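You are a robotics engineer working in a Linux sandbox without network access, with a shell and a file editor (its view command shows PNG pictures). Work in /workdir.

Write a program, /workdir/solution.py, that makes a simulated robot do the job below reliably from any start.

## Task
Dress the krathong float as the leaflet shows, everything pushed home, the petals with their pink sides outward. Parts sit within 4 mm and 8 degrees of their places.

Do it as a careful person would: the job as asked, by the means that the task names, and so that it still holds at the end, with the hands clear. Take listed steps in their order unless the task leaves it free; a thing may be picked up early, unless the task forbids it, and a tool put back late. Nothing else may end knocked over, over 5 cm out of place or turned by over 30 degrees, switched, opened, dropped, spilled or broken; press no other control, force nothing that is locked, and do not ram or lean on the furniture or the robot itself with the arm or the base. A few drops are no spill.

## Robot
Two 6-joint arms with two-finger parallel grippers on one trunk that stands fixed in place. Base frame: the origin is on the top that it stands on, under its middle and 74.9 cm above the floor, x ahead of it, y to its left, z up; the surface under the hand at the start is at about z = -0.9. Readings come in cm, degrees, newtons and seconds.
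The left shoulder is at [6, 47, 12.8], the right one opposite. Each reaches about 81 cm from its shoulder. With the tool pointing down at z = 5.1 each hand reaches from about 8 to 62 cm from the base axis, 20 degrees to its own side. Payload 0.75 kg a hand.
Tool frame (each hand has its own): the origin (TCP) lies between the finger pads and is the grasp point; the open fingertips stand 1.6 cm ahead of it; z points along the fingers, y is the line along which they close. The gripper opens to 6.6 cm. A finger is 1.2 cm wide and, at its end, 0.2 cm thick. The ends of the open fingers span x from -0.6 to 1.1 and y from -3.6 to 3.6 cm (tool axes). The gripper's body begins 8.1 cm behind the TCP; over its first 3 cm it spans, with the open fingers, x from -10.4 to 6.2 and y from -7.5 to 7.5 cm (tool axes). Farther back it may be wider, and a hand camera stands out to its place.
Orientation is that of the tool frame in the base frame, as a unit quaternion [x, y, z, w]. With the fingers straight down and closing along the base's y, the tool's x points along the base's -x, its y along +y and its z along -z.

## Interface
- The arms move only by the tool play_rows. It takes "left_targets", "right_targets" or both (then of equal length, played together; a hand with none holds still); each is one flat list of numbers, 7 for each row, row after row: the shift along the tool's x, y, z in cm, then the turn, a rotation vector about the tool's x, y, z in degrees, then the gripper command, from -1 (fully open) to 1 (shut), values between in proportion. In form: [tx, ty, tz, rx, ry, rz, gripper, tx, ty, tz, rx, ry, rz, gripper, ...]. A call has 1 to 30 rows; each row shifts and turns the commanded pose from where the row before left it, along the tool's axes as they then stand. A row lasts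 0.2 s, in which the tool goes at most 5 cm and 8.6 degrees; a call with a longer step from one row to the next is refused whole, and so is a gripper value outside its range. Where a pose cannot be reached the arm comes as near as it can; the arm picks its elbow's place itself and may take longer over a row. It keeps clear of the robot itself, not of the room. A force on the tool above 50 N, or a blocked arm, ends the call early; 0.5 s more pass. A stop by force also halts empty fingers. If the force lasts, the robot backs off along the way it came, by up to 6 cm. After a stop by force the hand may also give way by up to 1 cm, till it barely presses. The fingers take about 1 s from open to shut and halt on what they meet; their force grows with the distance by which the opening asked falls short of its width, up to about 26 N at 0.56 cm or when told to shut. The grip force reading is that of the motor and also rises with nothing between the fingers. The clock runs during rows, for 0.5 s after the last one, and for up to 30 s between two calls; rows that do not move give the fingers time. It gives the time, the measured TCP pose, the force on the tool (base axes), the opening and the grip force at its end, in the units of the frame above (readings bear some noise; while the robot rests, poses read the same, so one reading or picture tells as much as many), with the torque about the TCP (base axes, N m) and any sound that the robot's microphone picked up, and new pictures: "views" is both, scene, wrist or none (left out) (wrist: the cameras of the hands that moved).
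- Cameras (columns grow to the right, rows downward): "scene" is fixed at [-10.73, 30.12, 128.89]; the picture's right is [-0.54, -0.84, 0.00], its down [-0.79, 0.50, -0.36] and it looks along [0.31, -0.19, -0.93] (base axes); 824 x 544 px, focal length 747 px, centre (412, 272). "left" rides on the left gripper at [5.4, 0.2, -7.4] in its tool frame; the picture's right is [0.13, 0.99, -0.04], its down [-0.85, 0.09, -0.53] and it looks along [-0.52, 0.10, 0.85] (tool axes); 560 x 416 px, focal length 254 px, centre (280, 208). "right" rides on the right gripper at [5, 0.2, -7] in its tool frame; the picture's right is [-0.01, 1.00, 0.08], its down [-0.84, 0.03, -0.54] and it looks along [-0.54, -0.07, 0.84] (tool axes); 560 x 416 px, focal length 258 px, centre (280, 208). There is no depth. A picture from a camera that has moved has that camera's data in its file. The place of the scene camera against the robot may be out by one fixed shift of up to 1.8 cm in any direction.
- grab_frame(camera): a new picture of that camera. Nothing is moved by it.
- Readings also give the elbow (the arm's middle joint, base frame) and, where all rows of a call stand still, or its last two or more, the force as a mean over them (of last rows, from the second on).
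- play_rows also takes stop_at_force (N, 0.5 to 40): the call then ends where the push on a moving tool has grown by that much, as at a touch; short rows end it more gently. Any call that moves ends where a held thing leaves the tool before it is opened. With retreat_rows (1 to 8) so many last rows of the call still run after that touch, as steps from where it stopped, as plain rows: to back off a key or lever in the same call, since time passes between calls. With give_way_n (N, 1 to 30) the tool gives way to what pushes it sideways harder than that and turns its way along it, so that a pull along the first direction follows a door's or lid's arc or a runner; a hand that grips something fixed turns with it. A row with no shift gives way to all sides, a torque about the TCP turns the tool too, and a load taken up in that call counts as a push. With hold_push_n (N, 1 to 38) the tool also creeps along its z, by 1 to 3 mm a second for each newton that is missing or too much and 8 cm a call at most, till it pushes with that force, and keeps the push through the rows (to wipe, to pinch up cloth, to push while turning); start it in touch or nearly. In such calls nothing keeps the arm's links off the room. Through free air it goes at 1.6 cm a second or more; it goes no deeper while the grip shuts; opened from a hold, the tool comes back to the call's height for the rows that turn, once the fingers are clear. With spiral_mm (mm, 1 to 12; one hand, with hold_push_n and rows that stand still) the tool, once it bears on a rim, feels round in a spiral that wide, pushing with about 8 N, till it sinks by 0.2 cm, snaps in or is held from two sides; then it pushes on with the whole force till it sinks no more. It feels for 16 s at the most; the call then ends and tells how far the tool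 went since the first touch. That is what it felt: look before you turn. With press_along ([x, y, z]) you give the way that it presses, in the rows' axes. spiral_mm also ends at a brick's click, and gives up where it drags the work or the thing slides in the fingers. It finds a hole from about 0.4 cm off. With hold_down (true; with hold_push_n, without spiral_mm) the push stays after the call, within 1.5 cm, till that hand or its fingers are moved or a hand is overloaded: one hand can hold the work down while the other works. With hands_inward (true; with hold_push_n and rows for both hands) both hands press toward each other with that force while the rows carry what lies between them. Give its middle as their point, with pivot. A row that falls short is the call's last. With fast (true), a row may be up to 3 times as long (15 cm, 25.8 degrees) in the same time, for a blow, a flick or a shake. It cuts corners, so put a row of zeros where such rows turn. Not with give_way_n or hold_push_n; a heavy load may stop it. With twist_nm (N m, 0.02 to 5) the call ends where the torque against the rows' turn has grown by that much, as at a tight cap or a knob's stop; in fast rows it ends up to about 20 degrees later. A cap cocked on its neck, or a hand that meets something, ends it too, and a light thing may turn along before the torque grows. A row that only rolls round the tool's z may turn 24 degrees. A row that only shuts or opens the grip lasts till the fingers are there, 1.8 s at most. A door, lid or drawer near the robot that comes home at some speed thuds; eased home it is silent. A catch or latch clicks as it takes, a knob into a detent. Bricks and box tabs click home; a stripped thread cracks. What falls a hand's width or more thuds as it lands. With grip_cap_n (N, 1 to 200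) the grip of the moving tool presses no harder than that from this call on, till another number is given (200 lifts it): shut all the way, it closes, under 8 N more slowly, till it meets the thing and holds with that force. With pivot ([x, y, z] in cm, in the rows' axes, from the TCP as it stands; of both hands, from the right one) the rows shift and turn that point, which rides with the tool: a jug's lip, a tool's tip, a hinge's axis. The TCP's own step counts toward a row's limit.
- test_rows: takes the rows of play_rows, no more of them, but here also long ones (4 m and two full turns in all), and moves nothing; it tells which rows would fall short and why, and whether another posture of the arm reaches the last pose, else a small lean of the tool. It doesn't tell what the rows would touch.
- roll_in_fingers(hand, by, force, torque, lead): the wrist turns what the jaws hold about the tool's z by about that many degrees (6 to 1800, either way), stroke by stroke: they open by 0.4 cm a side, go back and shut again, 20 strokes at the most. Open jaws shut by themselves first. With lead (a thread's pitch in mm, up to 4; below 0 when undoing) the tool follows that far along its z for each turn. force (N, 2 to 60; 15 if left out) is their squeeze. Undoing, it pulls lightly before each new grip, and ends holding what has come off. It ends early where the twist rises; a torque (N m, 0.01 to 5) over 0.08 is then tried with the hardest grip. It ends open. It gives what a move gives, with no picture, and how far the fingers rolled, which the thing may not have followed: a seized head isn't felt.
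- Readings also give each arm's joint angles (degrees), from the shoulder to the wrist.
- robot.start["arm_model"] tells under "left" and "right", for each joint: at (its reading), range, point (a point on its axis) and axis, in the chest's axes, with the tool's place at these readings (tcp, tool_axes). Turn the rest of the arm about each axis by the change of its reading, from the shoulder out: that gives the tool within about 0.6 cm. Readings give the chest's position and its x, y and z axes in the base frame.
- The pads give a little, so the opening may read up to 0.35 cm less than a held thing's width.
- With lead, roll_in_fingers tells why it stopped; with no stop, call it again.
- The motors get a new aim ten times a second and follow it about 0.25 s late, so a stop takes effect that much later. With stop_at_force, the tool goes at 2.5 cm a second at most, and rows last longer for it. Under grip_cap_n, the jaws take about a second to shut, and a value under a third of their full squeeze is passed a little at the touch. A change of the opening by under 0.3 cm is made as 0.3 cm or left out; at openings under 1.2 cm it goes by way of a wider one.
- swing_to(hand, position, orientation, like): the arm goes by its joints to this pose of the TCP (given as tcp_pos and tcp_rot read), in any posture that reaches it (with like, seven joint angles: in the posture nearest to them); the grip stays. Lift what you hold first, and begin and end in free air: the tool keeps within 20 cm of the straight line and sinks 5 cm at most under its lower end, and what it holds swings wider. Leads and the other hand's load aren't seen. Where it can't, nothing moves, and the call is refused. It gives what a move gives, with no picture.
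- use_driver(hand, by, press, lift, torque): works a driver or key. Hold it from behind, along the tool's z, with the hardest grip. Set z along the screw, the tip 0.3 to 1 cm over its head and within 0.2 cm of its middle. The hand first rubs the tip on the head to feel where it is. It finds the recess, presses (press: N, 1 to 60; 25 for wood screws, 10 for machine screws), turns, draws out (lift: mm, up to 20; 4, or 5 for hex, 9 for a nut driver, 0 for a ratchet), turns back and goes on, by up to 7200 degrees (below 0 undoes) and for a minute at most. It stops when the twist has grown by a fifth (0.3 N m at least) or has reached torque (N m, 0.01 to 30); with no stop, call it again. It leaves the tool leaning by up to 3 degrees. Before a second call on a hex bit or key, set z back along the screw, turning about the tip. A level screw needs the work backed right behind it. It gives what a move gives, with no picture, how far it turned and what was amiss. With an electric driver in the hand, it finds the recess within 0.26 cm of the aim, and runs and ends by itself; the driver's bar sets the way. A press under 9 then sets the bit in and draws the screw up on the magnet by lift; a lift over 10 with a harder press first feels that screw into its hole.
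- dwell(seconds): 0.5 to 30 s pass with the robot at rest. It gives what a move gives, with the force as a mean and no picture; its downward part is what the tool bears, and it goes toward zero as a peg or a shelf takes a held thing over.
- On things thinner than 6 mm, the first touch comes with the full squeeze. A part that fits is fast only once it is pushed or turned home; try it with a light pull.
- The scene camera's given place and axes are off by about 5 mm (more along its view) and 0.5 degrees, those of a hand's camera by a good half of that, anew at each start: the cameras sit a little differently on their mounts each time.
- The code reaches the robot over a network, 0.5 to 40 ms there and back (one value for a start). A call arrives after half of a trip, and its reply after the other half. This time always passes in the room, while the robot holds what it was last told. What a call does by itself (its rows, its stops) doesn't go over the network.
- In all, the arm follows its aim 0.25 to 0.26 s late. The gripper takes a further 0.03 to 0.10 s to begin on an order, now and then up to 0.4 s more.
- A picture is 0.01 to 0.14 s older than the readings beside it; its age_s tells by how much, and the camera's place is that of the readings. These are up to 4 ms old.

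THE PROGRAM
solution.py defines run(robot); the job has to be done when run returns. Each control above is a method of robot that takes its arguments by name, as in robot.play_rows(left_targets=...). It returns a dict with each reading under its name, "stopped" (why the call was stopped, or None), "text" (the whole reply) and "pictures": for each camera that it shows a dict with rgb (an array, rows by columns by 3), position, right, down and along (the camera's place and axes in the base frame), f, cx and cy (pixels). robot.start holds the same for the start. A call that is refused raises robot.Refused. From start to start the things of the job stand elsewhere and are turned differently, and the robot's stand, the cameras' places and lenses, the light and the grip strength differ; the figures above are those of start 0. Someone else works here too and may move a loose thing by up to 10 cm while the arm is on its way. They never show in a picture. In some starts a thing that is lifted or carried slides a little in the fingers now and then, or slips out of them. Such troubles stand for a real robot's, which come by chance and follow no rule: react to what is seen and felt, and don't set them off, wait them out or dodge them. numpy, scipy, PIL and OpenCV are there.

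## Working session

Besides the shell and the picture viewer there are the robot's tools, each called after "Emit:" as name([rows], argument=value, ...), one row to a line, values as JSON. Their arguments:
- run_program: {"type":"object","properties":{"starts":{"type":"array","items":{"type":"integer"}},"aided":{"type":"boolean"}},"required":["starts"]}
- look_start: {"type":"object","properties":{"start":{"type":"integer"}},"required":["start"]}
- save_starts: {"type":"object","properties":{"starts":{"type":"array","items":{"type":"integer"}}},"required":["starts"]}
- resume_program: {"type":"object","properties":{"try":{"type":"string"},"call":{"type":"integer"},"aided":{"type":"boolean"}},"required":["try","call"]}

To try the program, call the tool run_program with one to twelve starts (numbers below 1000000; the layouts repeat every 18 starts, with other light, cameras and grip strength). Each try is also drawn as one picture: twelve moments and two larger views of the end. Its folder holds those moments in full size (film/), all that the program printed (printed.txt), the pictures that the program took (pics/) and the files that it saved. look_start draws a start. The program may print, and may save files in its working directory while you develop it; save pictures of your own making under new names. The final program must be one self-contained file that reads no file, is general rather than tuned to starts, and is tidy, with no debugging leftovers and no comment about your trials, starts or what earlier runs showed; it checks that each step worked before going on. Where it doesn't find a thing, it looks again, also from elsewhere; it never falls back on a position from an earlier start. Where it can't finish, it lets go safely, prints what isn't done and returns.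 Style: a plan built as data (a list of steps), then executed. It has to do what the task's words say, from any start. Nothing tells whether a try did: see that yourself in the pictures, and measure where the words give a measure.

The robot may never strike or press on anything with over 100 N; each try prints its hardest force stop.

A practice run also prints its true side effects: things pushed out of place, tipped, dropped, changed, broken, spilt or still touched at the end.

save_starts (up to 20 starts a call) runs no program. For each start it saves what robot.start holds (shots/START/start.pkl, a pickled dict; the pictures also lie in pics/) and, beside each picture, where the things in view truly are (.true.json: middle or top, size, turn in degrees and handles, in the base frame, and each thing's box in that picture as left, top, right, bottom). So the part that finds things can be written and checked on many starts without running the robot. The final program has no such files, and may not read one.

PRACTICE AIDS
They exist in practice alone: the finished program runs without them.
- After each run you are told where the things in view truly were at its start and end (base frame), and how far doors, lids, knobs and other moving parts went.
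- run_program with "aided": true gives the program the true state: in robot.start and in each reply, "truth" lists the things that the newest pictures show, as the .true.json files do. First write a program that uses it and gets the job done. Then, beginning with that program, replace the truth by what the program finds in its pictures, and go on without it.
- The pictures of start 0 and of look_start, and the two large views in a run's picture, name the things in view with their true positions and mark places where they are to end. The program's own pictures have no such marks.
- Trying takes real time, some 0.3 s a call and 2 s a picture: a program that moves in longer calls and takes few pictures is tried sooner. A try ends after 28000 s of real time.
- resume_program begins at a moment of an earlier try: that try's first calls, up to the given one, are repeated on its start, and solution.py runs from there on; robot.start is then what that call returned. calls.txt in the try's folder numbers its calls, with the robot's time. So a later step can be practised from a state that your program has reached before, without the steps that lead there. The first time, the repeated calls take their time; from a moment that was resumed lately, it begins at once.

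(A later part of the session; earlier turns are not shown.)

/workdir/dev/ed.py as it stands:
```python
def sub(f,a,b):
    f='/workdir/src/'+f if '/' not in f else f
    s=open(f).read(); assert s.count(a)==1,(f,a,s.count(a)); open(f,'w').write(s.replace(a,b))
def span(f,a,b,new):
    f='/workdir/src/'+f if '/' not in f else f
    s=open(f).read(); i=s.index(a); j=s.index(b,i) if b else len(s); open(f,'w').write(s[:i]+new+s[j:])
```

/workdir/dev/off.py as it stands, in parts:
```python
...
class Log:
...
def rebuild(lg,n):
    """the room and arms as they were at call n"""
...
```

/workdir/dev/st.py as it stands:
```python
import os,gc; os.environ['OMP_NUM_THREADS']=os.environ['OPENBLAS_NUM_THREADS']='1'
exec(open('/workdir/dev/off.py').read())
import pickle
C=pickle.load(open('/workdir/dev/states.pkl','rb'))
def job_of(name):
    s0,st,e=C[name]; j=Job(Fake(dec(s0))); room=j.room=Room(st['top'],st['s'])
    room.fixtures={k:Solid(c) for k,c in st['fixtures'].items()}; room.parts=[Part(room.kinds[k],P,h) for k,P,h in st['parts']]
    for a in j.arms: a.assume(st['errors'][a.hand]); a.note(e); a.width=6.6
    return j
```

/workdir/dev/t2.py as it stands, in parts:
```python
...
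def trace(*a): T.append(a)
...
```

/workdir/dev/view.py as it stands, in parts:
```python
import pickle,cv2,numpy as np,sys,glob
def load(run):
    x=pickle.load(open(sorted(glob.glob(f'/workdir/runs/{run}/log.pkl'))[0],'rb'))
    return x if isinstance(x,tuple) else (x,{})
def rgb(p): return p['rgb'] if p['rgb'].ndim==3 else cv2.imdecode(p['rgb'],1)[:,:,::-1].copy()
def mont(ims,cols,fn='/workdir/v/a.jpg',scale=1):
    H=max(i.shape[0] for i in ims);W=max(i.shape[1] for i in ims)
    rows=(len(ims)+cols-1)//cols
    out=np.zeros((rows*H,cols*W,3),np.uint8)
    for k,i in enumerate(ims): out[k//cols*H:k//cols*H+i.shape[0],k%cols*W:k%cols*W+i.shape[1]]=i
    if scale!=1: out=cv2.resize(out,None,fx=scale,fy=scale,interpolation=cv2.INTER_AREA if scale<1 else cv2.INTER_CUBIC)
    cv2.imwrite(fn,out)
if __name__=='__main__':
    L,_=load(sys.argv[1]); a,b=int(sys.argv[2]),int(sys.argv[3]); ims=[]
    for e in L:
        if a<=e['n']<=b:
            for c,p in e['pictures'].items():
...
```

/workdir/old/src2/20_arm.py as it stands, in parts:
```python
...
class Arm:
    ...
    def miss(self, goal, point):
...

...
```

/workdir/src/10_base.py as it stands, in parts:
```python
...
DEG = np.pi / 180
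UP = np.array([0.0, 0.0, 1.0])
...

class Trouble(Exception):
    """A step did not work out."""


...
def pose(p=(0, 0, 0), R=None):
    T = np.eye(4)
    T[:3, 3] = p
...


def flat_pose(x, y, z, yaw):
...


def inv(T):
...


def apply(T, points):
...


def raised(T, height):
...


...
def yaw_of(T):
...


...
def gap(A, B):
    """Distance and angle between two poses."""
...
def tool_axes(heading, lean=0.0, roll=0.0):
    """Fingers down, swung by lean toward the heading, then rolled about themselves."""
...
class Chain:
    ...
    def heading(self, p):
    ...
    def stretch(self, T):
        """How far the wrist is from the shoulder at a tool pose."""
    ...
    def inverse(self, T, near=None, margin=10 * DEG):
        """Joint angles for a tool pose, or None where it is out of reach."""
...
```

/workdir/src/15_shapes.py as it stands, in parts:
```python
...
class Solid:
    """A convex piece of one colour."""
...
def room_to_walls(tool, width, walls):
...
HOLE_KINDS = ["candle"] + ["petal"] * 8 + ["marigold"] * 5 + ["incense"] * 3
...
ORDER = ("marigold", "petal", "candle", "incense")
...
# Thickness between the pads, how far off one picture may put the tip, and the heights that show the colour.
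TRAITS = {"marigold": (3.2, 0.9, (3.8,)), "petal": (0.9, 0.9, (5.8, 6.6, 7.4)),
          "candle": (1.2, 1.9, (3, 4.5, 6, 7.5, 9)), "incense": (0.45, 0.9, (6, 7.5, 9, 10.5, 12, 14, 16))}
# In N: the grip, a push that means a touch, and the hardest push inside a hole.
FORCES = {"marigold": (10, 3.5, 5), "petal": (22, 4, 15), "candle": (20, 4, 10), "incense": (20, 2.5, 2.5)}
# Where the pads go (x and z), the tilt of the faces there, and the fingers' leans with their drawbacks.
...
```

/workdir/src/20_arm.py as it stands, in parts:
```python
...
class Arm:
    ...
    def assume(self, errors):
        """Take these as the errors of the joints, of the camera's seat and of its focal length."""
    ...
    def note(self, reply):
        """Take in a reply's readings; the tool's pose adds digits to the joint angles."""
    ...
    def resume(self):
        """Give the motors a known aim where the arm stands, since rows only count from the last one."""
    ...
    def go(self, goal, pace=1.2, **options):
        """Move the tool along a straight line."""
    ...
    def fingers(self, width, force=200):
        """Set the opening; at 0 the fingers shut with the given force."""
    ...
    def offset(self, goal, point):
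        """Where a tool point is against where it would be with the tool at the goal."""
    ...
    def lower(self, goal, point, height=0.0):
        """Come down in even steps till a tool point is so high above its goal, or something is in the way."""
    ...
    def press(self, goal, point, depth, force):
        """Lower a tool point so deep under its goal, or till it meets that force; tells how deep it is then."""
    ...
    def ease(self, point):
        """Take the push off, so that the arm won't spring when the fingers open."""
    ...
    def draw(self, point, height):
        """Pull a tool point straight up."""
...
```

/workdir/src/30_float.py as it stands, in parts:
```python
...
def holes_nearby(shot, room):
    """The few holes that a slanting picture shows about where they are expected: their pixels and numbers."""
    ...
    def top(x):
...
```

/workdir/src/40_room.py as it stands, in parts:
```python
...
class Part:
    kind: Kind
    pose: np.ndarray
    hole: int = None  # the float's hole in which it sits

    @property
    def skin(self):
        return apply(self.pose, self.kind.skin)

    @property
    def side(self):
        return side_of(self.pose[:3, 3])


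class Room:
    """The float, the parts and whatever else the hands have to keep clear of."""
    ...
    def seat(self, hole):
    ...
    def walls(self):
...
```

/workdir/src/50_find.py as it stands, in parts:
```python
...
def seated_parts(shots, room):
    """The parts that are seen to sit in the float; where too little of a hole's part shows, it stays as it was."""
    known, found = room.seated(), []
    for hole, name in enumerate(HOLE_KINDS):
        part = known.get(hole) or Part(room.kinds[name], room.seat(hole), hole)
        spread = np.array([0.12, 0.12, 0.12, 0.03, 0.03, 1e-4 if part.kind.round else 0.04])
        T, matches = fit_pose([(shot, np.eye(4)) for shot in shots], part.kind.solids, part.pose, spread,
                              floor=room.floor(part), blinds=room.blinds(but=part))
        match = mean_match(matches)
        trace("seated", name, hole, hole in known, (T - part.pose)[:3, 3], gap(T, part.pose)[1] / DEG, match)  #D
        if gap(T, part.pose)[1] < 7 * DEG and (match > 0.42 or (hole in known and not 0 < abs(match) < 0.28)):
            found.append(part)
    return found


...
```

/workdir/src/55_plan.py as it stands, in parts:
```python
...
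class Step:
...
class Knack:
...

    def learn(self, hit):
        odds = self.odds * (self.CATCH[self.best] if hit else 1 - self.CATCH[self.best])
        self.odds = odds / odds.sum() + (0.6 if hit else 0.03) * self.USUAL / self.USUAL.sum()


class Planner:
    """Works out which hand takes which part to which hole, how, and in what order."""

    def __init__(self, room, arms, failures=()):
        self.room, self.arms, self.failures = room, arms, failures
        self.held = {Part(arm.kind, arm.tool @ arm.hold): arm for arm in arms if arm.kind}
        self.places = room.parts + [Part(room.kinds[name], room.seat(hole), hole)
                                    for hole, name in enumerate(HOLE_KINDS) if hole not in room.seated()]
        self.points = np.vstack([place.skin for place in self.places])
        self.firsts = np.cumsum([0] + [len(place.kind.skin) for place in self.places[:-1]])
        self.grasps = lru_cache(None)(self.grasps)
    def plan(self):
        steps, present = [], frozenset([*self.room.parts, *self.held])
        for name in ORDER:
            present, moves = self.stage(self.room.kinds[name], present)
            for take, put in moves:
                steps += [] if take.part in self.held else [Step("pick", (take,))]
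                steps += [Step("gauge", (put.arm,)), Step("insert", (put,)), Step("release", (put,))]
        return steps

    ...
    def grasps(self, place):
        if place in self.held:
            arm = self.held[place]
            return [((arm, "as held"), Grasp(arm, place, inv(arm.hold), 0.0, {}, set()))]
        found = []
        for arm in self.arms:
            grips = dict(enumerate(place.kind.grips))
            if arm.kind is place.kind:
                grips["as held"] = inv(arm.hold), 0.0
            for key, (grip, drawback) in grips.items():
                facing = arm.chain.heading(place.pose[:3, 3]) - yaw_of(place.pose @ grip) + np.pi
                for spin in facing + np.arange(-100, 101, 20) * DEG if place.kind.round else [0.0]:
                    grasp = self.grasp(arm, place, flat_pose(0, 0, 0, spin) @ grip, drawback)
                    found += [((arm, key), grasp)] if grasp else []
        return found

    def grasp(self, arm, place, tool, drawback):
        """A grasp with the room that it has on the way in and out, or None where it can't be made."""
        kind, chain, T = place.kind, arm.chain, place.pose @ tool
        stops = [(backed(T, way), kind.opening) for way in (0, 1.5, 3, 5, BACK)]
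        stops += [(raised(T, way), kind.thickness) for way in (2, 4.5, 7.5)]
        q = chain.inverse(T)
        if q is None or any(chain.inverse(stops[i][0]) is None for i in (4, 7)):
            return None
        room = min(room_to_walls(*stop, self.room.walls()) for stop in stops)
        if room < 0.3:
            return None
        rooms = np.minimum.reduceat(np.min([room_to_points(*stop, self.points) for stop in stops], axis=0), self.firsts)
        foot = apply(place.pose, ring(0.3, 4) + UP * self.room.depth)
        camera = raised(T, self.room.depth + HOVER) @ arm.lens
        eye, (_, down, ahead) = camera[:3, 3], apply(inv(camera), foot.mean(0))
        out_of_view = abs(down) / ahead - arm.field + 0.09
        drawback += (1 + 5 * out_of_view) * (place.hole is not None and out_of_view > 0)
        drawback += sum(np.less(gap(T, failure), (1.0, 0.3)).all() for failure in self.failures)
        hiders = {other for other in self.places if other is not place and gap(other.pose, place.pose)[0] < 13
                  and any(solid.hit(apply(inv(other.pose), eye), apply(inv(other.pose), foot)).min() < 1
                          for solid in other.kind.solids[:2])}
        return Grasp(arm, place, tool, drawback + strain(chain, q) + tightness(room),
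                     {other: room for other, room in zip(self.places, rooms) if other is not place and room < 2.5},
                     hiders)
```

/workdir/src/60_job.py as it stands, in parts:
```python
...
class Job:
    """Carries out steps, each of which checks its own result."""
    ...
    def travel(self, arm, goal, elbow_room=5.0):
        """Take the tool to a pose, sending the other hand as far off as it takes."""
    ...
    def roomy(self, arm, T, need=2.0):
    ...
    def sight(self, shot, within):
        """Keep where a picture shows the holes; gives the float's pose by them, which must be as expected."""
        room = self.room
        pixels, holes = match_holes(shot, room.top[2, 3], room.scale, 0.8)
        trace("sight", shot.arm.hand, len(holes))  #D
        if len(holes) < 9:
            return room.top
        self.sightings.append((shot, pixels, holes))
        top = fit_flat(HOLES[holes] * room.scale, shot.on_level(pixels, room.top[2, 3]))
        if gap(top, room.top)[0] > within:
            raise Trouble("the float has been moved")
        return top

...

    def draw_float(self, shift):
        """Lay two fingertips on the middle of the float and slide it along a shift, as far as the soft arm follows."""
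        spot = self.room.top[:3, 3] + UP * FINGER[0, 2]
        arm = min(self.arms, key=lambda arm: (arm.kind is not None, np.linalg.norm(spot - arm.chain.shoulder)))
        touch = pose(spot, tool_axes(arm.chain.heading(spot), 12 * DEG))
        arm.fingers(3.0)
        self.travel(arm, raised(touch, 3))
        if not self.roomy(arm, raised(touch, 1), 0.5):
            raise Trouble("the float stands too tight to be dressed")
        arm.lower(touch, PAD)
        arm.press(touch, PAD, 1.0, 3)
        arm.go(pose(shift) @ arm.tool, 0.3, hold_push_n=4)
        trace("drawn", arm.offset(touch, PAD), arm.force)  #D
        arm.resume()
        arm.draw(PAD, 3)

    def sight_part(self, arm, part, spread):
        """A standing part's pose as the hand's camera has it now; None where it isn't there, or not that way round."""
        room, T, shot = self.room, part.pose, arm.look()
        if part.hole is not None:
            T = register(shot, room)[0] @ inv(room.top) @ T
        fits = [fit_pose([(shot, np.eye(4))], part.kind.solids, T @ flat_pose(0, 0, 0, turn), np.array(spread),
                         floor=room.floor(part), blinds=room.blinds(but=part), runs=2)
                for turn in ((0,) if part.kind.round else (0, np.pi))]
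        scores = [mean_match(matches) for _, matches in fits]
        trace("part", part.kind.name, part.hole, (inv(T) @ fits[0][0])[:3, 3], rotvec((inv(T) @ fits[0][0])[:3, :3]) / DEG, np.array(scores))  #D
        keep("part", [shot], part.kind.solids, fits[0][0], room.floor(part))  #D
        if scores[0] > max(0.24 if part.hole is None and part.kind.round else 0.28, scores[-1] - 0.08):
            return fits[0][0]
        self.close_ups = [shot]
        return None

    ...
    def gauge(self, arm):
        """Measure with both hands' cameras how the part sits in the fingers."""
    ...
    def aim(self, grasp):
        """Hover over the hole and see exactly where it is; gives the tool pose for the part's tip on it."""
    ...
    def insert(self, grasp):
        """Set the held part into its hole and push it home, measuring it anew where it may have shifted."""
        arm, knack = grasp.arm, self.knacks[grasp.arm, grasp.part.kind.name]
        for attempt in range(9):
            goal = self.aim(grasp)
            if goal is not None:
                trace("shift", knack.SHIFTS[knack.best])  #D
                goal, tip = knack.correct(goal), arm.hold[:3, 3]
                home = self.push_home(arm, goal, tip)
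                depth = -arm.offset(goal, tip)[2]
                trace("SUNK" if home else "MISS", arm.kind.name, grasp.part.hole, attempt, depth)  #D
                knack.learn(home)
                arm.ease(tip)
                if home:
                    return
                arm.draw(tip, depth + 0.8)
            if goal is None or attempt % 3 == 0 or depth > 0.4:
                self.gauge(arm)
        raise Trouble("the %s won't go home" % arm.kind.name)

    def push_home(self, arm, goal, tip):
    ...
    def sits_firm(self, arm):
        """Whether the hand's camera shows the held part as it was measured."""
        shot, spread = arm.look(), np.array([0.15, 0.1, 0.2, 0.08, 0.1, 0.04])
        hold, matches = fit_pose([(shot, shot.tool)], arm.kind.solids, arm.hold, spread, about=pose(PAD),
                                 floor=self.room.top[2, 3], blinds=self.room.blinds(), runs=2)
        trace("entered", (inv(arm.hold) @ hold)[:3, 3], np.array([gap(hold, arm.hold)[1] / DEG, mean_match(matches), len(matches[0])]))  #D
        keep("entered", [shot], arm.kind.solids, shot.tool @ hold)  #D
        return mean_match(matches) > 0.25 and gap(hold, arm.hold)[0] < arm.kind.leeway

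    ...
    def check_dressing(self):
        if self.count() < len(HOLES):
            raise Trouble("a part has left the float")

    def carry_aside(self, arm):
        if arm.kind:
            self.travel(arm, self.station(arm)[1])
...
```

```bash
cd /workdir && grep -vE "creep|sight|STEP|register|stand" runs/023_start1055/trace.txt | cut -c1-200 | sed -n 1,75p
```

```text
5 3 find left [ 1  2  3  4  9 10 11 14 15]
8 6 find right [ 0  1  3  4  5  6  7  8  9 10 11 12 13 14 15 16]
46 106 cal [35.33 -7.14  3.13] -7.62 96.86 0.11 16 [1.6, 1.7]
55 137 leaflet 1003 [-0.85  0.08  0.52] -18.71 18.52 [ 52.41  14.93  -0.75  69.18  13.35  27.25  48.46 -27.11  -0.75  65.23 -28.69  27.25]
65 168 rack [36.07 23.06  0.51] [25.99 30.85] 651.88
65 168 rack [ 32.36 -32.15   0.51] [24.93 30.31] 664.78
65 168 station left 2.13 [20.33 -4.14  8.25]
65 168 station right 2.22 [20.33 -7.14  8.25]
109 297 cal [35.28 -7.08  3.  ] -7.43 97.76 0.2 33 [2.3, 1.9]
109 297 stage marigold 10.89 [('r', None, 10, 4.5, 25), ('r', None, 9, 4.5, 25), ('r', None, 11, 4.5, 25), ('r', None, 12, 4.5, 25), ('r', None, 13, 4.5, 25)]
109 297 stage petal 28.44 [('l', None, 5, 5.2, 35), ('l', None, 1, 5.1, 45), ('l', None, 2, 5.2, 35), ('l', None, 3, 5.2, 35), ('r', 5, 7, 7.6, 19), ('l', None, 6, 5.2, 35), ('r', 6, 8, 7.6, 19), ('l'
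109 297 stage candle 1.61 [('r', None, 0, 8.7, 20)]
109 297 stage incense 5.44 [('r', None, 14, 11.9, 20), ('r', None, 15, 11.9, 20), ('r', None, 16, 11.9, 20)]
112 314 part marigold None [ 0.1  -0.07  0.01] [ 0.08 -0.05  0.  ] [0.42]
116 320 grip 2.83
127 337 gauge marigold [2.05 0.04 3.73] [ 0.21  0.02 -0.31] [-0.54  2.65  2.32] [0.36 0.52] 2.6 1
131 344 hover [ 0.01  0.   -0.02] [0.49 0.53] 2.6
131 344 shift [0. 0.]
139 351 entered [-0.28  0.09 -0.24] [11.88  0.5  90.  ]
144 354 SUNK marigold 10 0 1.85
149 360 part marigold 10 [-0.   -0.02  0.06] [ 0.4  -0.09  0.  ] [0.64]
152 368 part marigold None [-0.23 -0.15  0.03] [ 0.09  0.02 -0.  ] [0.45]
156 374 grip 2.71
166 385 gauge marigold [ 1.91 -0.03  3.79] [ 0.12 -0.03 -0.25] [1.3  1.84 0.64] [0.42 0.54] 2.65 1
170 393 hover [-0.01  0.   -0.01] [0.49 0.54] 2.65
170 393 shift [0. 0.]
177 398 MISS marigold 9 0 -0.09
189 412 gauge marigold [ 1.56 -0.05  3.77] [-0.35 -0.02 -0.01] [ 0.09 -6.93 -0.45] [0.43 0.54] 2.65 1
193 420 hover [0.01 0.02 0.04] [0.39 0.52] 2.65
193 420 shift [0. 0.]
198 424 MISS marigold 9 1 -0.24
209 433 hover [0.05 0.02 0.19] [0.46 0.46] 2.65
209 433 shift [0. 0.]
215 438 MISS marigold 9 2 -0.14
224 446 hover [-0.07  0.   -0.09] [0.37 0.5 ] 2.65
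224 446 shift [0.1 0. ]
236 457 MISS marigold 9 3 -0.14
247 470 gauge marigold [ 1.09 -0.05  4.05] [-0.46 -0.02  0.21] [ 1.5  -7.36  1.03] [0.45 0.47] 2.6 1
251 479 hover [-0.01  0.   -0.06] [0.4  0.49] 2.6
251 479 shift [-0.15  0.  ]
258 485 MISS marigold 9 4 -0.12
267 493 hover [-0.16  0.17  0.11] [0.44 0.46] 2.6
271 501 gauge marigold [ 0.96 -0.29  4.08] [-0.12 -0.25  0.06] [ 3.27 -1.22 -0.37] [0.43 0.4 ] 2.6 1
275 511 hover [ 0.04 -0.08  0.02] [0.47 0.4 ] 2.6
275 511 shift [0.15 0.  ]
282 517 MISS marigold 9 6 -0.02
292 531 gauge marigold [ 0.9  -0.31  4.06] [-0.09  0.02 -0.03] [-0.5  -1.93  0.35] [0.44 0.42] 2.6 1
296 541 hover [ 0.03 -0.04  0.03] [0.45 0.42] 2.6
296 541 shift [-0.1  0.1]
302 546 MISS marigold 9 7 -0.04
310 553 hover [ 0.01 -0.03  0.01] [0.46 0.42] 2.6
310 553 shift [-0.05 -0.15]
316 557 MISS marigold 9 8 -0.04
320 560 TROUBLE the marigold won't go home
330 585 locate [35.38 -7.15  3.  ] 0.0 24.35 0.45
330 585 seated candle 0 False [-0.13  0.18 -0.2 ] 0.52 0.08
330 585 seated petal 1 False [ 0.03 -0.   -0.06] 1.24 0.1
330 585 seated petal 2 False [-0.03 -0.19  0.07] 5.03 0.18
330 585 seated petal 3 False [ 0.21 -0.03  0.12] 3.61 0.17
330 585 seated petal 4 False [-0.19  0.94 -0.22] 15.66 0.4
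330 585 seated petal 5 False [-0.03 -0.05  0.05] 3.1 0.07
330 585 seated petal 6 False [-0.21 -0.19 -0.3 ] 6.12 0.18
330 585 seated petal 7 False [ 0.06 -0.05  0.01] 3.98 0.13
330 585 seated petal 8 False [ 0.56 -0.75  0.12] 0.92 0.25
330 585 seated marigold 9 False [ 0.42 -0.23  0.29] 7.89 0.15
330 585 seated marigold 10 True [-0.05 -0.01 -0.04] 1.1 0.74
330 585 seated marigold 11 False [ 0.02 -0.06  0.08] 0.45 0.04
330 585 seated marigold 12 False [-0.16 -0.2   0.13] 2.72 0.06
330 585 seated marigold 13 False [-0.22 -0.19  0.07] 1.94 0.12
330 585 seated incense 14 False [-0.03  0.11 -0.06] 1.82 0.09
330 585 seated incense 15 False [-0.13 -0.08  0.03] 2.92 0.11
330 585 seated incense 16 False [-0.05  0.05 -0.05] 0.62 0.1
342 605 drawn [-2.92  0.9   0.26] [ 11.7 -16.6   8.2]
359 628 locate [33.47 -6.41  3.  ] -1.0 20.99 0.44
359 628 seated candle 0 False [-0.09  0.1  -0.42] 1.99 0.08
```

```bash
cd /workdir && python dev/s9.py 017 018 023 | cut -c1-220; python - <<'E'
import sys; sys.argv=['','017','018','023']; __name__='x'
exec(open('/workdir/dev/s9.py').read())
for k in('petal','petalU'):
    X=np.array([r['ent'][0] for r in R if r['kind']==k and r['ok']]); print(k,np.percentile(X,[0,1,5,50,95,99,100],axis=0).T)
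E
```

```text
marigold 171 ok max push [-0.2  0.4  0.7  1.1  1.2  3.5] match ratio [0.75 0.8  0.87 0.91 1.02] gap [0.32 0.52 0.59 0.71] plain misses 11
     540 317 0.26:-2.5 -0.11:-1.0 -0.55:-0.1 -0.78:-0.3 [ 0.03 -0.64 -0.06] [14.55  0.51] 0.48 1.26
petal 146 ok max push [-0.15  0.5   0.9   1.8   2.83  3.8 ] match ratio [0.69 0.82 0.85 0.92 1.04] gap [0.2  0.52 0.65 0.82] plain misses 18
     551 789 0.16:-2.5 0.13:-2.4 0.12:-5.3 0.17:-2.2 0.16:0.1 -0.19:0.1 -0.18:-1.2 -0.23:-0.7 -0.72:-2.7 [ 0.71 -1.47  0.08] [19.31  0.31] 0.37 0.74
petalU 194 ok max push [-0.27  0.5   0.88  1.2   1.77  3.9 ] match ratio [0.77 0.84 0.87 0.9  1.  ] gap [0.22 0.49 0.64 0.8 ] plain misses 19
     361 581 0.43:-1.1 0.40:-3.9 0.23:-0.3 -0.16:-0.2 -0.22:-0.7 -0.46:-0.8 -0.77:0.2 [ 0.28  0.94 -0.5 ] [7.38 0.38] 0.39 0.77
     365 634 0.38:0.5 0.09:-0.9 -0.14:-0.3 -0.57:-0.3 -1.06:-1.8 [ 0.43  0.76 -0.44] [9.52 0.47] 0.45 1.07
     372 874 0.24:0.4 -0.08:0.0 -0.40:1.1 -0.52:2.8 -0.60:9.7 [ 0.24  0.07 -0.15] [4.65 0.52] 0.49 0.73
     555 974 0.41:-0.1 -0.06:0.1 -0.36:0.6 -0.69:0.2 [1.2  0.19 0.11] [11.99  0.4 ] 0.35 0.7
     555 1006 0.37:-1.0 -0.06:-1.3 -0.16:1.1 -0.32:-0.2 -1.17:0.9 [0.62 0.5  0.03] [11.25  0.4 ] 0.42 2.71
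     555 1121 0.30:0.3 -0.12:0.6 -0.30:1.4 -0.61:1.7 -0.93:0.5 [0.7  0.74 0.19] [7.3  0.31] 0.57 0.93
     555 1153 0.48:-0.3 0.19:-0.8 -0.13:1.4 -0.44:0.8 -0.78:0.3 [-1.37  0.04  0.16] [10.57  0.35] 0.54 0.88
     1020 581 0.36:0.0 0.02:0.1 -0.34:0.2 -0.60:0.2 -0.97:0.0 [-0.05 -1.46 -0.14] [12.47  0.48] 0.51 1.05
     1020 610 0.37:-0.7 0.08:0.4 -0.28:0.2 -0.65:-0.1 [-0.05 -1.11 -0.1 ] [9.51 0.45] 0.46 0.65
     1020 777 0.28:-0.9 0.05:0.2 0.04:2.8 -0.63:0.2 -0.92:0.2 [ 0.36  0.84 -0.5 ] [11.13  0.44] 0.39 0.96
     1020 890 0.31:-0.6 0.01:0.9 -0.02:3.9 -0.31:0.6 -1.12:-1.4 [ 0.67  0.01 -0.05] [6.37 0.3 ] 0.41 2.64
candle 33 ok max push [-0.3   0.4   0.9   1.    1.14  1.7 ] match ratio [0.86 0.86 0.87 0.88 0.93] gap [0.75 1.1  1.15 1.23] plain misses 0
     361 1029 0.38:-0.6 -0.03:0.0 -0.25:0.0 -0.75:-2.8 [0.99 0.15 0.06] [8.06 0.53] 0.59 0.77
     363 1043 0.50:-1.4 0.44:-2.5 0.38:-2.2 0.39:-0.5 0.15:0.1 -0.18:-1.8 -0.64:-1.9 -0.97:-2.0 [ 1.3   0.2  -0.04] [8.54 0.52] 0.54 1.03
     375 1148 0.33:-1.3 0.06:0.5 -0.22:0.7 -0.69:-0.3 [ 0.96  0.31 -0.07] [5.9  0.42] 0.48 0.76
     375 1172 0.49:0.0 0.10:0.8 -0.25:0.2 -0.58:-0.2 -0.94:-0.5 [ 0.97  0.31 -0.09] [6.38 0.42] 0.46 0.95
     375 1197 0.31:-0.3 -0.06:0.0 -0.32:2.2 -0.94:-3.3 [ 0.99  0.33 -0.05] [6.8  0.43] 0.46 0.99
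     375 1222 0.34:0.7 0.02:-0.1 -0.29:-1.3 -0.66:0.0 [ 1.07  0.35 -0.09] [7.43 0.42] 0.47 0.67
     375 1247 0.37:0.5 0.04:-0.1 -0.23:1.1 -0.62:0.6 -1.01:-0.2 [ 0.98  0.35 -0.06] [6.23 0.43] 0.47 1.02
incense 101 ok max push [-0.9  0.3  0.8  1.1  1.2  1.7] match ratio [0.84 0.9  0.93 0.95 1.  ] gap [0.14 0.27 0.35 0.64] plain misses 14
     374 1034 0.39:-0.2 0.07:-0.6 -0.15:2.0 -0.75:5.2 [0.42 0.27 0.44] [3.21 0.58] 0.6 0.81
     545 1046 0.25:1.4 -0.08:0.0 -0.42:1.0 -0.66:2.6 [-0.02 -0.08  0.23] [0.59 0.57] 0.57 0.67
     557 1048 0.38:-0.4 -0.04:-7.9 -0.08:-5.3 -0.43:-2.1 -0.51:-0.8 -0.99:-0.4 [0.06 0.07 0.14] [0.99 0.56] 0.53 1.14
petal [[-0.34 -0.09 -0.05  0.04  0.17  0.32  0.48]
 [-0.73 -0.64 -0.47  0.02  0.5   0.7   0.73]
 [-0.38 -0.32 -0.18  0.04  0.26  0.34  0.38]]
petalU [[-0.12 -0.11 -0.07  0.02  0.15  0.37  0.52]
 [-0.71 -0.45 -0.27  0.04  0.36  0.59  0.71]
 [-0.55 -0.49 -0.41 -0.02  0.23  0.32  0.35]]
```

```bash
cd /workdir && python - <<'E'
import re,glob,numpy as np
np.set_printoptions(precision=2,suppress=True,linewidth=200)
R={};P={}
for f in sorted(sum([glob.glob(f'/workdir/runs/{r}_start*/trace.txt') for r in ('016','017','018','023')],[])):
    for l in open(f):
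        w=l.split()
        if len(w)>5 and w[2]=='seated' and w[5]=='True':
            a=np.array(re.findall(r'\[([^\]]*)\]',l)[0].split(),float); R.setdefault(w[3],[]).append((a[2],float(w[-2]),float(w[-1]),f.split('/')[-2],w[0],w[4]))
        if len(w)>5 and w[2]=='part' and w[4]!='None':
            a=np.array(re.findall(r'\[([^\]]*)\]',l)[0].split(),float); P.setdefault(w[3],[]).append((a[2],f.split('/')[-2],w[0],w[4]))
for k,v in R.items():
    print(k,len(v),np.percentile([x[0] for x in v],[0,1,10,50,90,99,100]),sorted(v)[-4:])
    print('  ang',np.percentile([x[1] for x in v],[50,90,99,100]),'match',np.percentile([x[2] for x in v],[0,1,5,50]))
for k,v in P.items(): print(k,len(v),np.percentile([x[0] for x in v],[0,1,10,50,90,99,100]),sorted(v)[-4:])
E
```

```text
candle 49 [-0.23 -0.22 -0.11  0.    0.24  0.5   0.5 ] [(np.float64(0.32), 0.09, 0.57, '016_start194', '1059', '0'), (np.float64(0.38), 1.8, 0.56, '016_start193', '1572', '0'), (np.float64(0.49), 2.25, 0.64, '016_start189', '1210', '0'), (np.float64(0.5), 2.5, 0.51, '016_start189', '1012', '0')]
  ang [1.14 2.22 3.95 4.6 ] match [0.31 0.34 0.44 0.56]
petal 429 [-0.21 -0.15 -0.03  0.09  0.19  0.36  0.42] [(np.float64(0.39), 0.7, 0.53, '016_start180', '1077', '5'), (np.float64(0.4), 2.93, 0.48, '016_start195', '1382', '7'), (np.float64(0.41), 3.03, 0.48, '016_start195', '1207', '7'), (np.float64(0.42), 3.22, 0.53, '023_start1045', '1069', '7')]
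  ang [1.71 3.04 4.76 6.74] match [0.44 0.46 0.49 0.6 ]
marigold 326 [-0.25 -0.15 -0.06  0.04  0.16  0.22  0.56] [(np.float64(0.22), 1.77, 0.55, '023_start1024', '1293', '9'), (np.float64(0.23), 1.39, 0.55, '017_start361', '1230', '10'), (np.float64(0.4), 1.59, 0.66, '023_start1020', '918', '13'), (np.float64(0.56), 2.55, 0.48, '023_start1020', '1317', '13')]
  ang [0.81 1.65 2.28 2.61] match [0.39 0.46 0.5  0.58]
incense 137 [-0.29 -0.22 -0.13 -0.04  0.06  0.19  0.25] [(np.float64(0.12), 0.34, 0.6, '023_start1045', '1069', '16'), (np.float64(0.15), 1.82, 0.58, '016_start197', '1035', '16'), (np.float64(0.21), 3.93, 0.58, '017_start374', '1189', '14'), (np.float64(0.25), 2.44, 0.66, '023_start1059', '1160', '16')]
  ang [2.37 2.92 6.68 8.74] match [0.29 0.34 0.49 0.6 ]
marigold 236 [-0.15 -0.13 -0.02  0.08  0.17  0.24  0.27] [(np.float64(0.23), '018_start548', '159', '10'), (np.float64(0.25), '017_start361', '325', '9'), (np.float64(0.26), '023_start1024', '354', '9'), (np.float64(0.27), '017_start372', '270', '13')]
petal 569 [-0.71 -0.39  0.    0.2   0.37  0.54  0.62] [(np.float64(0.59), '023_start1024', '1044', '3'), (np.float64(0.6), '023_start1024', '724', '6'), (np.float64(0.61), '018_start545', '657', '6'), (np.float64(0.62), '017_start370', '685', '4')]
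candle 45 [-0.13 -0.12 -0.01  0.19  0.53  0.8   0.82] [(np.float64(0.65), '016_start188', '874', '0'), (np.float64(0.72), '016_start183', '1472', '0'), (np.float64(0.78), '016_start196', '956', '0'), (np.float64(0.82), '016_start184', '981', '0')]
incense 139 [-0.32 -0.24 -0.16  0.07  0.3   0.45  0.45] [(np.float64(0.42), '023_start1006', '1141', '15'), (np.float64(0.45), '016_start188', '1048', '16'), (np.float64(0.45), '018_start544', '1094', '16'), (np.float64(0.45), '018_start547', '1138', '16')]
```

```bash
cd /workdir && cat build.py; ls dev; cp -r src old/src023; python - <<'E'
import sys; sys.path.insert(0,'/workdir/dev')
from ed import *
# sightings in slanting views
sub('60_job.py','''        if len(holes) < 9:
            return room.top
''','''        if len(holes) < 9:
            pixels, holes = holes_nearby(shot, room)
            if len(holes) < 4 or not self.stations:
                return room.top
''')
# leeway, touch
sub('15_shapes.py','''"petal": (0.9, 0.9, (5.8, 6.6, 7.4)),''','''"petal": (0.9, (0.6, 1.9, 1.9), (5.8, 6.6, 7.4)),''')
sub('15_shapes.py','''"petal": (22, 4, 15)''','''"petal": (22, 3.3, 15)''')
sub('60_job.py','''gap(hold, arm.hold)[0] < arm.kind.leeway''','''np.linalg.norm((inv(arm.hold) @ hold)[:3, 3] / arm.kind.leeway) < 1''')
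# knack
span('55_plan.py','''    def learn(self, hit):''','''

class Planner''','''    def learn(self, hit, depth):
        """A tip that meets the float early or late is off along the cameras' view, which tells the way to aim."""
        odds = self.odds * (self.CATCH[self.best] if hit else 1 - self.CATCH[self.best])
        if depth < 0.35:
            odds *= np.exp(-((self.SHIFTS[:, 0] + depth + 0.03) / 0.2) ** 2) + 0.05
        self.odds = odds / odds.sum() + (0.6 if hit else 0.03) * self.USUAL / self.USUAL.sum()
''')
sub('60_job.py','knack.learn(home)','knack.learn(home, depth)')
sub('60_job.py','''                arm.draw(tip, depth + 0.8)
            if goal is None or attempt % 3 == 0 or depth > 0.4:
                self.gauge(arm)
''','''                arm.draw(tip, depth + 0.8)
                if depth > 1.3:
                    raise Trouble("the %s gave way" % arm.kind.name)
            self.gauge(arm)
''')
sub('60_job.py','''measuring it anew where it may have shifted."""''','''measuring it anew after each miss."""''')
sub('60_job.py','''        for attempt in range(9):
''','''        for _ in range(8):
''')
sub('60_job.py','grasp.part.hole, attempt, depth)','grasp.part.hole, _, depth)')
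# proud
sub('40_room.py','''    hole: int = None  # the float's hole in which it sits
''','''    hole: int = None  # the float's hole in which it sits
    proud: bool = False  # whether it has been seen to sit too high there
''')
sub('50_find.py','''            found.append(part)
    return found
''','''            part.proud |= name == "marigold" and (T - part.pose)[2, 3] > 0.33  # the others sink home by their weight
            found.append(part)
    return found
''')
sub('10_base.py','''

class Trouble''','''TIPS = np.array([0.25, 0.0, 1.65])  # the fingertips, in the tool frame


class Trouble''')
span('60_job.py','''    def draw_float(self, shift):''','''    def sight_part''','''    def lay_fingers(self, spot, width, force):
        """Press the fingertips of a free hand on a spot, leaning no more than it takes; gives that arm."""
        arms = sorted((arm for arm in self.arms if not arm.kind), key=lambda arm: arm.chain.stretch(pose(spot)))
        for arm in arms:
            arm.fingers(width)
        for lean, arm, turn, roll in itertools.product((12, 25, 35), arms, (0, 40, -40, 80, -80, 120, -120),
                                                       (0, 60, -60, 120, -120)):
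            touch = pose(spot, tool_axes(arm.chain.heading(spot) + turn * DEG, lean * DEG, roll * DEG)) @ pose(-TIPS)
            if all(self.roomy(arm, raised(touch, height), 0.4) for height in (1, 4)):
                self.travel(arm, raised(touch, 4))
                arm.lower(touch, TIPS)
                arm.press(touch, TIPS, 1.0, force)
                trace("laid", arm.hand, lean, turn, roll, arm.offset(touch, TIPS), arm.force)  #D
                return arm
        raise Trouble("the fingertips have no room")

    def draw_float(self, shift):
        """Slide the float by its middle along a shift, as far as the soft arm follows."""
        arm = self.lay_fingers(self.room.top[:3, 3], 3.0, 3)
        arm.go(pose(shift) @ arm.tool, 0.3, hold_push_n=4)
        arm.resume()
        arm.draw(TIPS, 3)

    def press_home(self, part):
        """Press a part that sits too high down by its top."""
        arm = self.lay_fingers(apply(part.pose, UP * (part.kind.length - 0.4)), 0, 4)
        arm.ease(TIPS)
        arm.draw(TIPS, 3)
        part.proud = False

''')
sub('60_job.py','''            raise Trouble("a part has left the float")
''','''            raise Trouble("a part has left the float")
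        if any(part.proud for part in self.room.parts):
            raise Trouble("a part sits too high")
''')
sub('55_plan.py','''        steps, present = [], frozenset([*self.room.parts, *self.held])
''','''        steps = [Step("press_home", (part,)) for part in self.room.parts if part.proud]
        present = frozenset([*self.room.parts, *self.held])
''')
E
sed -n 15,28p src/10_base.py; grep -n "" runs/023_start1020/calls.txt | sed -n '912,925p;1310,1325p' | cut -c1-140
```

```text
import sys,glob,re
dev='dev' in sys.argv
parts=[open(f).read().strip('\n') for f in sorted(glob.glob('/workdir/src/*.py'))]
s='\n\n\n'.join(parts)+'\n'
if dev:
    s=s.replace('def run(robot):','def main(robot):')+open('/workdir/dev/hook.py').read()
    for f in sys.argv[2:]: s+=open(f).read()
else: s=''.join(l for l in s.splitlines(True) if not l.rstrip().endswith('#D'))
open('/workdir/solution.py','w').write(s); compile(s,'solution.py','exec'); print(len(s.splitlines()),'lines')
a1.py
a10.py
a11.py
a12.py
a13.py
a14.py
a15.py
a16.py
a17.py
a18.py
a2.py
a3.py
a4.py
a5.py
a6.py
a7.py
a8.py
a9.py
b1.py
b10.py
b11.py
b12.py
b13.py
b14.py
b15.py
b16.py
b2.py
b3.py
b4.py
b5.py
b6.py
b7.py
b8.py
b9.py
c1.py
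c2.py
c3.py
common.py
d1.py
d10.py
d11.py
d12.py
d13.py
d2.py
d3.py
d4.py
d5.py
d6.py
d7.py
d8.py
d9.py
e1.py
e2.py
e3.py
e4.py
e5.py
e6.py
e7.py
e8.py
e9.py
ed.py
ends.py
events.py
f1.py
f2.py
f3.py
f4.py
f5.py
fake.py
fl.py
g1.py
g2.py
g3.py
g4.py
h1.py
h2.py
hook.py
id_005_start0.pkl
id_005_start14.pkl
k2.py
kept.py
kin.py
kk.py
off.py
p1.py
p2.py
p3.py
p4.py
p5.py
p6.py
pics.py
probe_lib.py
rec.py
s1.py
s2.py
s3.py
s4.py
s5.py
s6.py
s7.py
s8.py
s9.py
show.py
st.py
st.sh
states.pkl
sum.sh
t1.py
t2.py
t_draw.py
truth.py
view.py
w1.py
from scipy.spatial.distance import cdist
from scipy.spatial.transform import Rotation

HANDS = ("left", "right")
OTHER = {"left": "right", "right": "left"}  #D
JOINTS = [0, 1, 3, 4, 5, 6]
DEG = np.pi / 180
UP = np.array([0.0, 0.0, 1.0])
WRIST = np.array([0.0, 0.0, -20.0])  # in the tool frame
PAD = np.array([0.25, 0.0, 0.7])  # the middle of the pads, in the tool frame
TIPS = np.array([0.25, 0.0, 1.65])  # the fingertips, in the tool frame


class Trouble(Exception):
912:912 1341.5 s play_rows
913:913 1342.8 s play_rows
914:914 1349.5 s play_rows
915:915 1352.0 s play_rows
916:916 1352.9 s play_rows
917:917 1356.5 s play_rows
918:918 1357.5 s play_rows
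919:919 1367.2 s play_rows
920:920 1371.0 s play_rows
921:921 1372.0 s play_rows
922:922 1376.4 s play_rows
923:923 1377.3 s play_rows
924:924 1378.2 s play_rows
925:925 1381.6 s play_rows
1310:1310 1890.6 s play_rows
1311:1311 1891.5 s play_rows
1312:1312 1893.4 s play_rows
1313:1313 1897.9 s play_rows
1314:1314 1900.9 s play_rows
1315:1315 1901.8 s play_rows
1316:1316 1907.1 s play_rows
1317:1317 1908.0 s play_rows
1318:1318 1913.6 s play_rows
```

```bash
cd /workdir && cat dev/t_draw.py; cat > dev/t3.py <<'E'
exec(open('/workdir/dev/off.py').read())
lg=Log('023_start1055'); room,arms=rebuild(lg,330); arm=arms[1]; kind=arm.kind
print(inv(arm.hold), np.arccos(-inv(arm.hold)[2,2])/DEG)
P=Planner(room,arms)
for place in P.places:
    if place.kind is kind and place.hole is not None:
        grip=inv(arm.hold); facing = arm.chain.heading(place.pose[:3, 3]) - yaw_of(place.pose @ grip) + np.pi; out=[]
        for spin in facing+np.arange(-100,101,20)*DEG:
            T=place.pose@flat_pose(0,0,0,spin)@grip
            out.append((arm.chain.inverse(T) is not None, round(float(room_to_walls(T,kind.opening,room.walls())),2)))
        print(place.hole,out)
try: P.plan()
except Trouble as t: print(t)
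E
python dev/t3.py
```

```text
def main(robot):
    job = Job(robot); expose(job)
    job.execute([Step(a) for a in ["wake", "find_float", "learn_arms", "survey"]])
    for i, shift in enumerate([(-3.5, 0, 0), (0, -3.0, 0), (-1, 3.3, 0)]):
        before = job.room.top
        try:
            job.execute([Step("draw_float", (np.array(shift, float),)), Step("wake"), Step("inspect_float")])
        except Trouble as t: trace("TROUBLE", t)
        trace("MOVED", shift, (job.room.top - before)[:3, 3], (yaw_of(job.room.top) - yaw_of(before)) / DEG)
[[-0.99 -0.01  0.15  0.29]
 [ 0.01  0.99  0.14 -0.21]
 [-0.15  0.13 -0.98  4.18]
 [ 0.    0.    0.    1.  ]] 11.614364459458598
10 [(True, 0.13), (True, 0.13), (True, 0.13), (True, 0.13), (True, 0.13), (True, 0.13), (True, 0.13), (True, 0.13), (True, 0.13), (True, 0.13), (False, 0.13)]
9 [(True, 0.11), (True, 0.11), (True, 0.11), (True, 0.11), (True, 0.11), (True, 0.11), (True, 0.11), (True, 0.11), (True, 0.11), (True, 0.11), (True, 0.11)]
11 [(True, 0.11), (True, 0.11), (True, 0.11), (True, 0.11), (True, 0.11), (True, 0.11), (True, 0.11), (True, 0.11), (True, 0.11), (True, 0.11), (True, 0.11)]
12 [(True, 0.11), (True, 0.11), (True, 0.11), (True, 0.11), (True, 0.11), (True, 0.11), (True, 0.11), (True, 0.11), (True, 0.11), (True, 0.11), (True, 0.11)]
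13 [(True, 0.11), (True, 0.11), (True, 0.11), (True, 0.11), (True, 0.11), (True, 0.11), (True, 0.11), (True, 0.11), (True, 0.11), (True, 0.11), (True, 0.11)]
there is no way to set every marigold
```

```bash
cd /workdir && python - <<'E'
import sys; sys.path.insert(0,'/workdir/dev')
from ed import *
sub('55_plan.py','flat_pose(0, 0, 0, spin) @ grip, drawback)','flat_pose(0, 0, 0, spin) @ grip, drawback, key == "as held")')
sub('55_plan.py','def grasp(self, arm, place, tool, drawback):','def grasp(self, arm, place, tool, drawback, no_choice):')
sub('55_plan.py','''for stop in stops)
        if room < 0.3:''','''for stop in stops) + 0.5 * no_choice
        if room < 0.3:''')
E
python dev/t3.py | tail -4 | cut -c1-200; cat > dev/t4.py <<'E'
exec(open('/workdir/dev/st.py').read())
def trace(*a): pass
class Done(Exception): pass
for name in sorted(C)[::8]:
  for kinds in (('marigold','petal'),ORDER):
    j=job_of(name); room=j.room; room.parts=[Part(room.kinds[k],room.seat(h),h) for h,k in enumerate(HOLE_KINDS) if k in kinds]; out=[]; t=time.time()
    for a in j.arms: a.fingers=lambda w,a=a: setattr(a,'width',w)
    def tr(arm,T): out.append((arm.hand[0],round(np.arccos(-T[2,2])/DEG))); raise Done
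    j.travel=tr
    for p in room.parts:
        if p.kind.name=='marigold':
            try: j.press_home(p)
            except Done: pass
            except Trouble: out.append(None)
    print(name,len(kinds),out,round(time.time()-t,1))
E
python dev/t4.py
```

```text
stage marigold 7.84 [('r', None, 11, np.float64(4.2), 12), ('r', None, 12, np.float64(4.2), 12), ('r', None, 13, np.float64(4.2), 12), ('r', None, 9, np.float64(4.2), 12)]
stage petal 28.68 [('l', None, 6, np.float64(5.2), 35), ('l', None, 5, np.float64(5.2), 35), ('l', None, 2, np.float64(5.2), 35), ('r', 2, 1, np.float64(5.2), 35), ('l', None, 2, np.float64(5.2), 35),
stage candle 1.61 [('r', None, 0, np.float64(8.8), 20)]
stage incense 5.46 [('r', None, 14, np.float64(12.0), 20), ('r', None, 15, np.float64(12.0), 20), ('r', None, 16, np.float64(12.0), 20)]
016_start180 2 [('l', 12), ('l', 12), ('l', 12), ('r', 12), ('r', 12)] 0.0
016_start180 4 [('l', 35), ('l', 12), ('l', 12), ('r', 12), ('r', 12)] 0.2
016_start194 2 [('l', 12), ('l', 12), ('l', 12), ('r', 12), ('r', 12)] 0.0
016_start194 4 [('l', 25), ('l', 25), ('l', 12), ('r', 25), ('r', 25)] 0.3
017_start366 2 [('r', 12), ('l', 12), ('r', 12), ('r', 12), ('r', 12)] 0.0
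017_start366 4 [None, ('l', 25), ('r', 12), ('r', 25), ('r', 12)] 0.3
018_start540 2 [('l', 12), ('l', 12), ('l', 12), ('r', 12), ('r', 12)] 0.0
018_start540 4 [('l', 35), ('l', 12), ('l', 12), ('r', 12), ('r', 12)] 0.3
018_start553 2 [('r', 12), ('l', 12), ('l', 12), ('r', 12), ('r', 12)] 0.0
018_start553 4 [None, ('l', 25), ('l', 12), ('r', 25), ('r', 12)] 0.3
023_start1024 2 [('r', 12), ('l', 12), ('l', 12), ('r', 12), ('r', 12)] 0.0
023_start1024 4 [None, ('l', 25), ('l', 12), ('r', 12), ('r', 12)] 0.2
```

```bash
cd /workdir && cat > dev/mkres.py <<'E'
"""python dev/mkres.py RUNDIR CALL -> dev/t_res.py : a main that goes on from the logged state"""
exec(open('/workdir/dev/off.py').read())
import pickle,base64
lg=Log(sys.argv[1]); n=int(sys.argv[2]); st=[e for e in lg.L[:n+1] if 'state' in e][-1]['state']
s0=dict(lg.L[0]); s0['pictures']={c:{k:v for k,v in p.items() if k!='rgb'} for c,p in s0['pictures'].items()}
def plain(x):
    if isinstance(x,np.ndarray): return x.tolist()
    if isinstance(x,np.generic): return x.item()
    if isinstance(x,dict): return {k:plain(v) for k,v in x.items()}
    if isinstance(x,(list,tuple)): return [plain(v) for v in x]
    return x
open('/workdir/dev/t_res.py','w').write('''
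S0=%r
ST=%r
_init=Job.__init__
def _resumed(j,robot):
    now=robot.start; robot.start=S0; _init(j,robot)
    room=j.room=Room(np.array(ST['top']),ST['s']); room.fixtures={k:Solid(c) for k,c in ST['fixtures'].items()}
    room.parts=[Part(room.kinds[k],np.array(P),h) for k,P,h in ST['parts']]; j.leaflet=room.fixtures['ahead']; j.calibrated=True
    for a in j.arms:
        a.assume(np.array(ST['errors'][a.hand])); a.note(now); a.aim=a.q; k,h=ST['holds'][a.hand]
        if k: a.kind,a.hold,a.grip=room.kinds[k],np.array(h),1.0
Job.__init__=_resumed
'''%(plain(s0),plain(st)))
E
python dev/mkres.py 023_start1020 1317 && python build.py dev dev/t_res.py
```

```text
1915 lines
```

Emit:
resume_program(try="023_start1020", call=1317)

```text
start 1020: the program ran to its end; ended at 2006 s after 31 calls; force stops 0; side effects: none; picture: runs/024_start1020/film.png
truly, at the start (base frame, cm): banana trunk float middle [36.4, -3.2, 1.6], turned -89.0 degrees; marigold middle [22.8, -23.0, 2.8], turned 106.0 degrees; marigold middle [22.4, -30.3, 2.8], turned -26.0 degrees; marigold middle [29.4, -26.7, 2.8], turned 25.0 degrees; marigold middle [29.0, -34.4, 2.8], turned 21.0 degrees; folded leaf petal middle [24.2, 33.0, 5.1], turned -93.0 degrees; folded leaf petal middle [23.6, 22.4, 5.1], turned -93.0 degrees; folded leaf petal middle [31.5, 32.6, 5.1], turned -93.0 degrees; folded leaf petal middle [30.9, 22.0, 5.1], turned -93.0 degrees; folded leaf petal middle [38.9, 32.2, 5.1], turned -93.0 degrees; folded leaf petal middle [38.2, 21.6, 5.1], turned -93.0 degrees; folded leaf petal middle [46.2, 31.7, 5.1], turned -93.0 degrees; folded leaf petal middle [45.6, 21.1, 5.1], turned -94.0 degrees; yellow candle middle [36.4, -30.9, 5.3], turned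 -13.0 degrees; incense stick middle [44.1, -23.8, 8.4], turned -93.0 degrees; incense stick middle [43.7, -31.1, 8.4], turned -93.0 degrees
truly, at the end (base frame, cm): banana trunk float middle [37.4, -5.8, 1.6], turned -90.0 degrees; marigold middle [38.7, -10.3, 5.0], turned 45.0 degrees; marigold middle [33.3, -2.9, 4.1], turned -71.0 degrees; marigold middle [33.4, -8.7, 4.1], turned -166.0 degrees; marigold middle [38.8, -1.0, 4.1], turned 80.0 degrees; marigold middle [42.3, -5.8, 4.1], turned 86.0 degrees; folded leaf petal middle [28.7, -5.8, 6.5], turned -89.0 degrees; folded leaf petal middle [31.6, -0.2, 6.5], turned -134.0 degrees; folded leaf petal middle [31.7, -11.5, 6.5], turned -44.0 degrees; folded leaf petal middle [43.0, -0.1, 6.5], turned 136.0 degrees; folded leaf petal middle [37.3, 2.8, 6.5], turned -180.0 degrees; folded leaf petal middle [46.0, -5.8, 6.5], turned 91.0 degrees; folded leaf petal middle [37.4, -14.5, 6.5], turned 0.0 degrees; folded leaf petal middle [43.1, -11.4, 6.5], turned 46.0 degrees; yellow candle middle [37.4, -5.8, 6.7], turned 53.0 degrees; incense stick middle [36.0, -7.7, 9.7], turned -68.0 degrees
The krathong is dressed.
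```

```bash
cd /workdir && grep -vE "stand" runs/024_start1020/trace.txt | grep -vE "seated (petal|incense|candle)" | cut -c1-200
```

```text
0 1908 STEP wake
2 1909 STEP inspect_float
6 1918 locate [37.36 -5.83  3.49] 0.0 0.0 0.42
6 1918 seated marigold 9 True [-0.02 -0.03  0.09] 0.87 0.54
6 1918 seated marigold 10 True [-0.03 -0.01  0.09] 0.25 0.51
6 1918 seated marigold 11 True [-0.01  0.03 -0.13] 0.36 0.55
6 1918 seated marigold 12 True [ 0.    0.03 -0.05] 0.7 0.51
6 1918 seated marigold 13 True [-0.07  0.33  0.25] 3.82 0.5
6 1918 STEP survey
26 1976 rack [ 31.76 -30.82   0.88] [24.87 29.83] 641.12
26 1976 rack [33.75 27.05  0.88] [24.89 30.14] 660.81
26 1976 STEP choose_stations
26 1976 station left 2.04 [22.36  0.17  8.63]
26 1976 station right 2.16 [20.36 -5.83  8.63]
26 1976 stage marigold 0.0 []
26 1976 stage petal 0.0 []
26 1976 stage candle 0.0 []
26 1976 stage incense 0.0 []
26 1976 STEP inspect_float
30 1999 locate [37.31 -5.8   3.49] 0.0 0.0 0.45
30 1999 seated marigold 9 True [ 0.12 -0.11  0.03] 1.22 0.48
30 1999 seated marigold 10 True [ 0.1   0.06 -0.02] 1.42 0.5
30 1999 seated marigold 11 True [ 0.03 -0.03 -0.1 ] 0.96 0.57
30 1999 seated marigold 12 True [ 0.04 -0.03 -0.08] 0.29 0.56
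30 1999 seated marigold 13 True [-0.06  0.29  0.31] 2.69 0.46
30 1999 STEP check_dressing
30 1999 STEP park
30 1999 STEP park
31 2005 END 90.88 16.23
```

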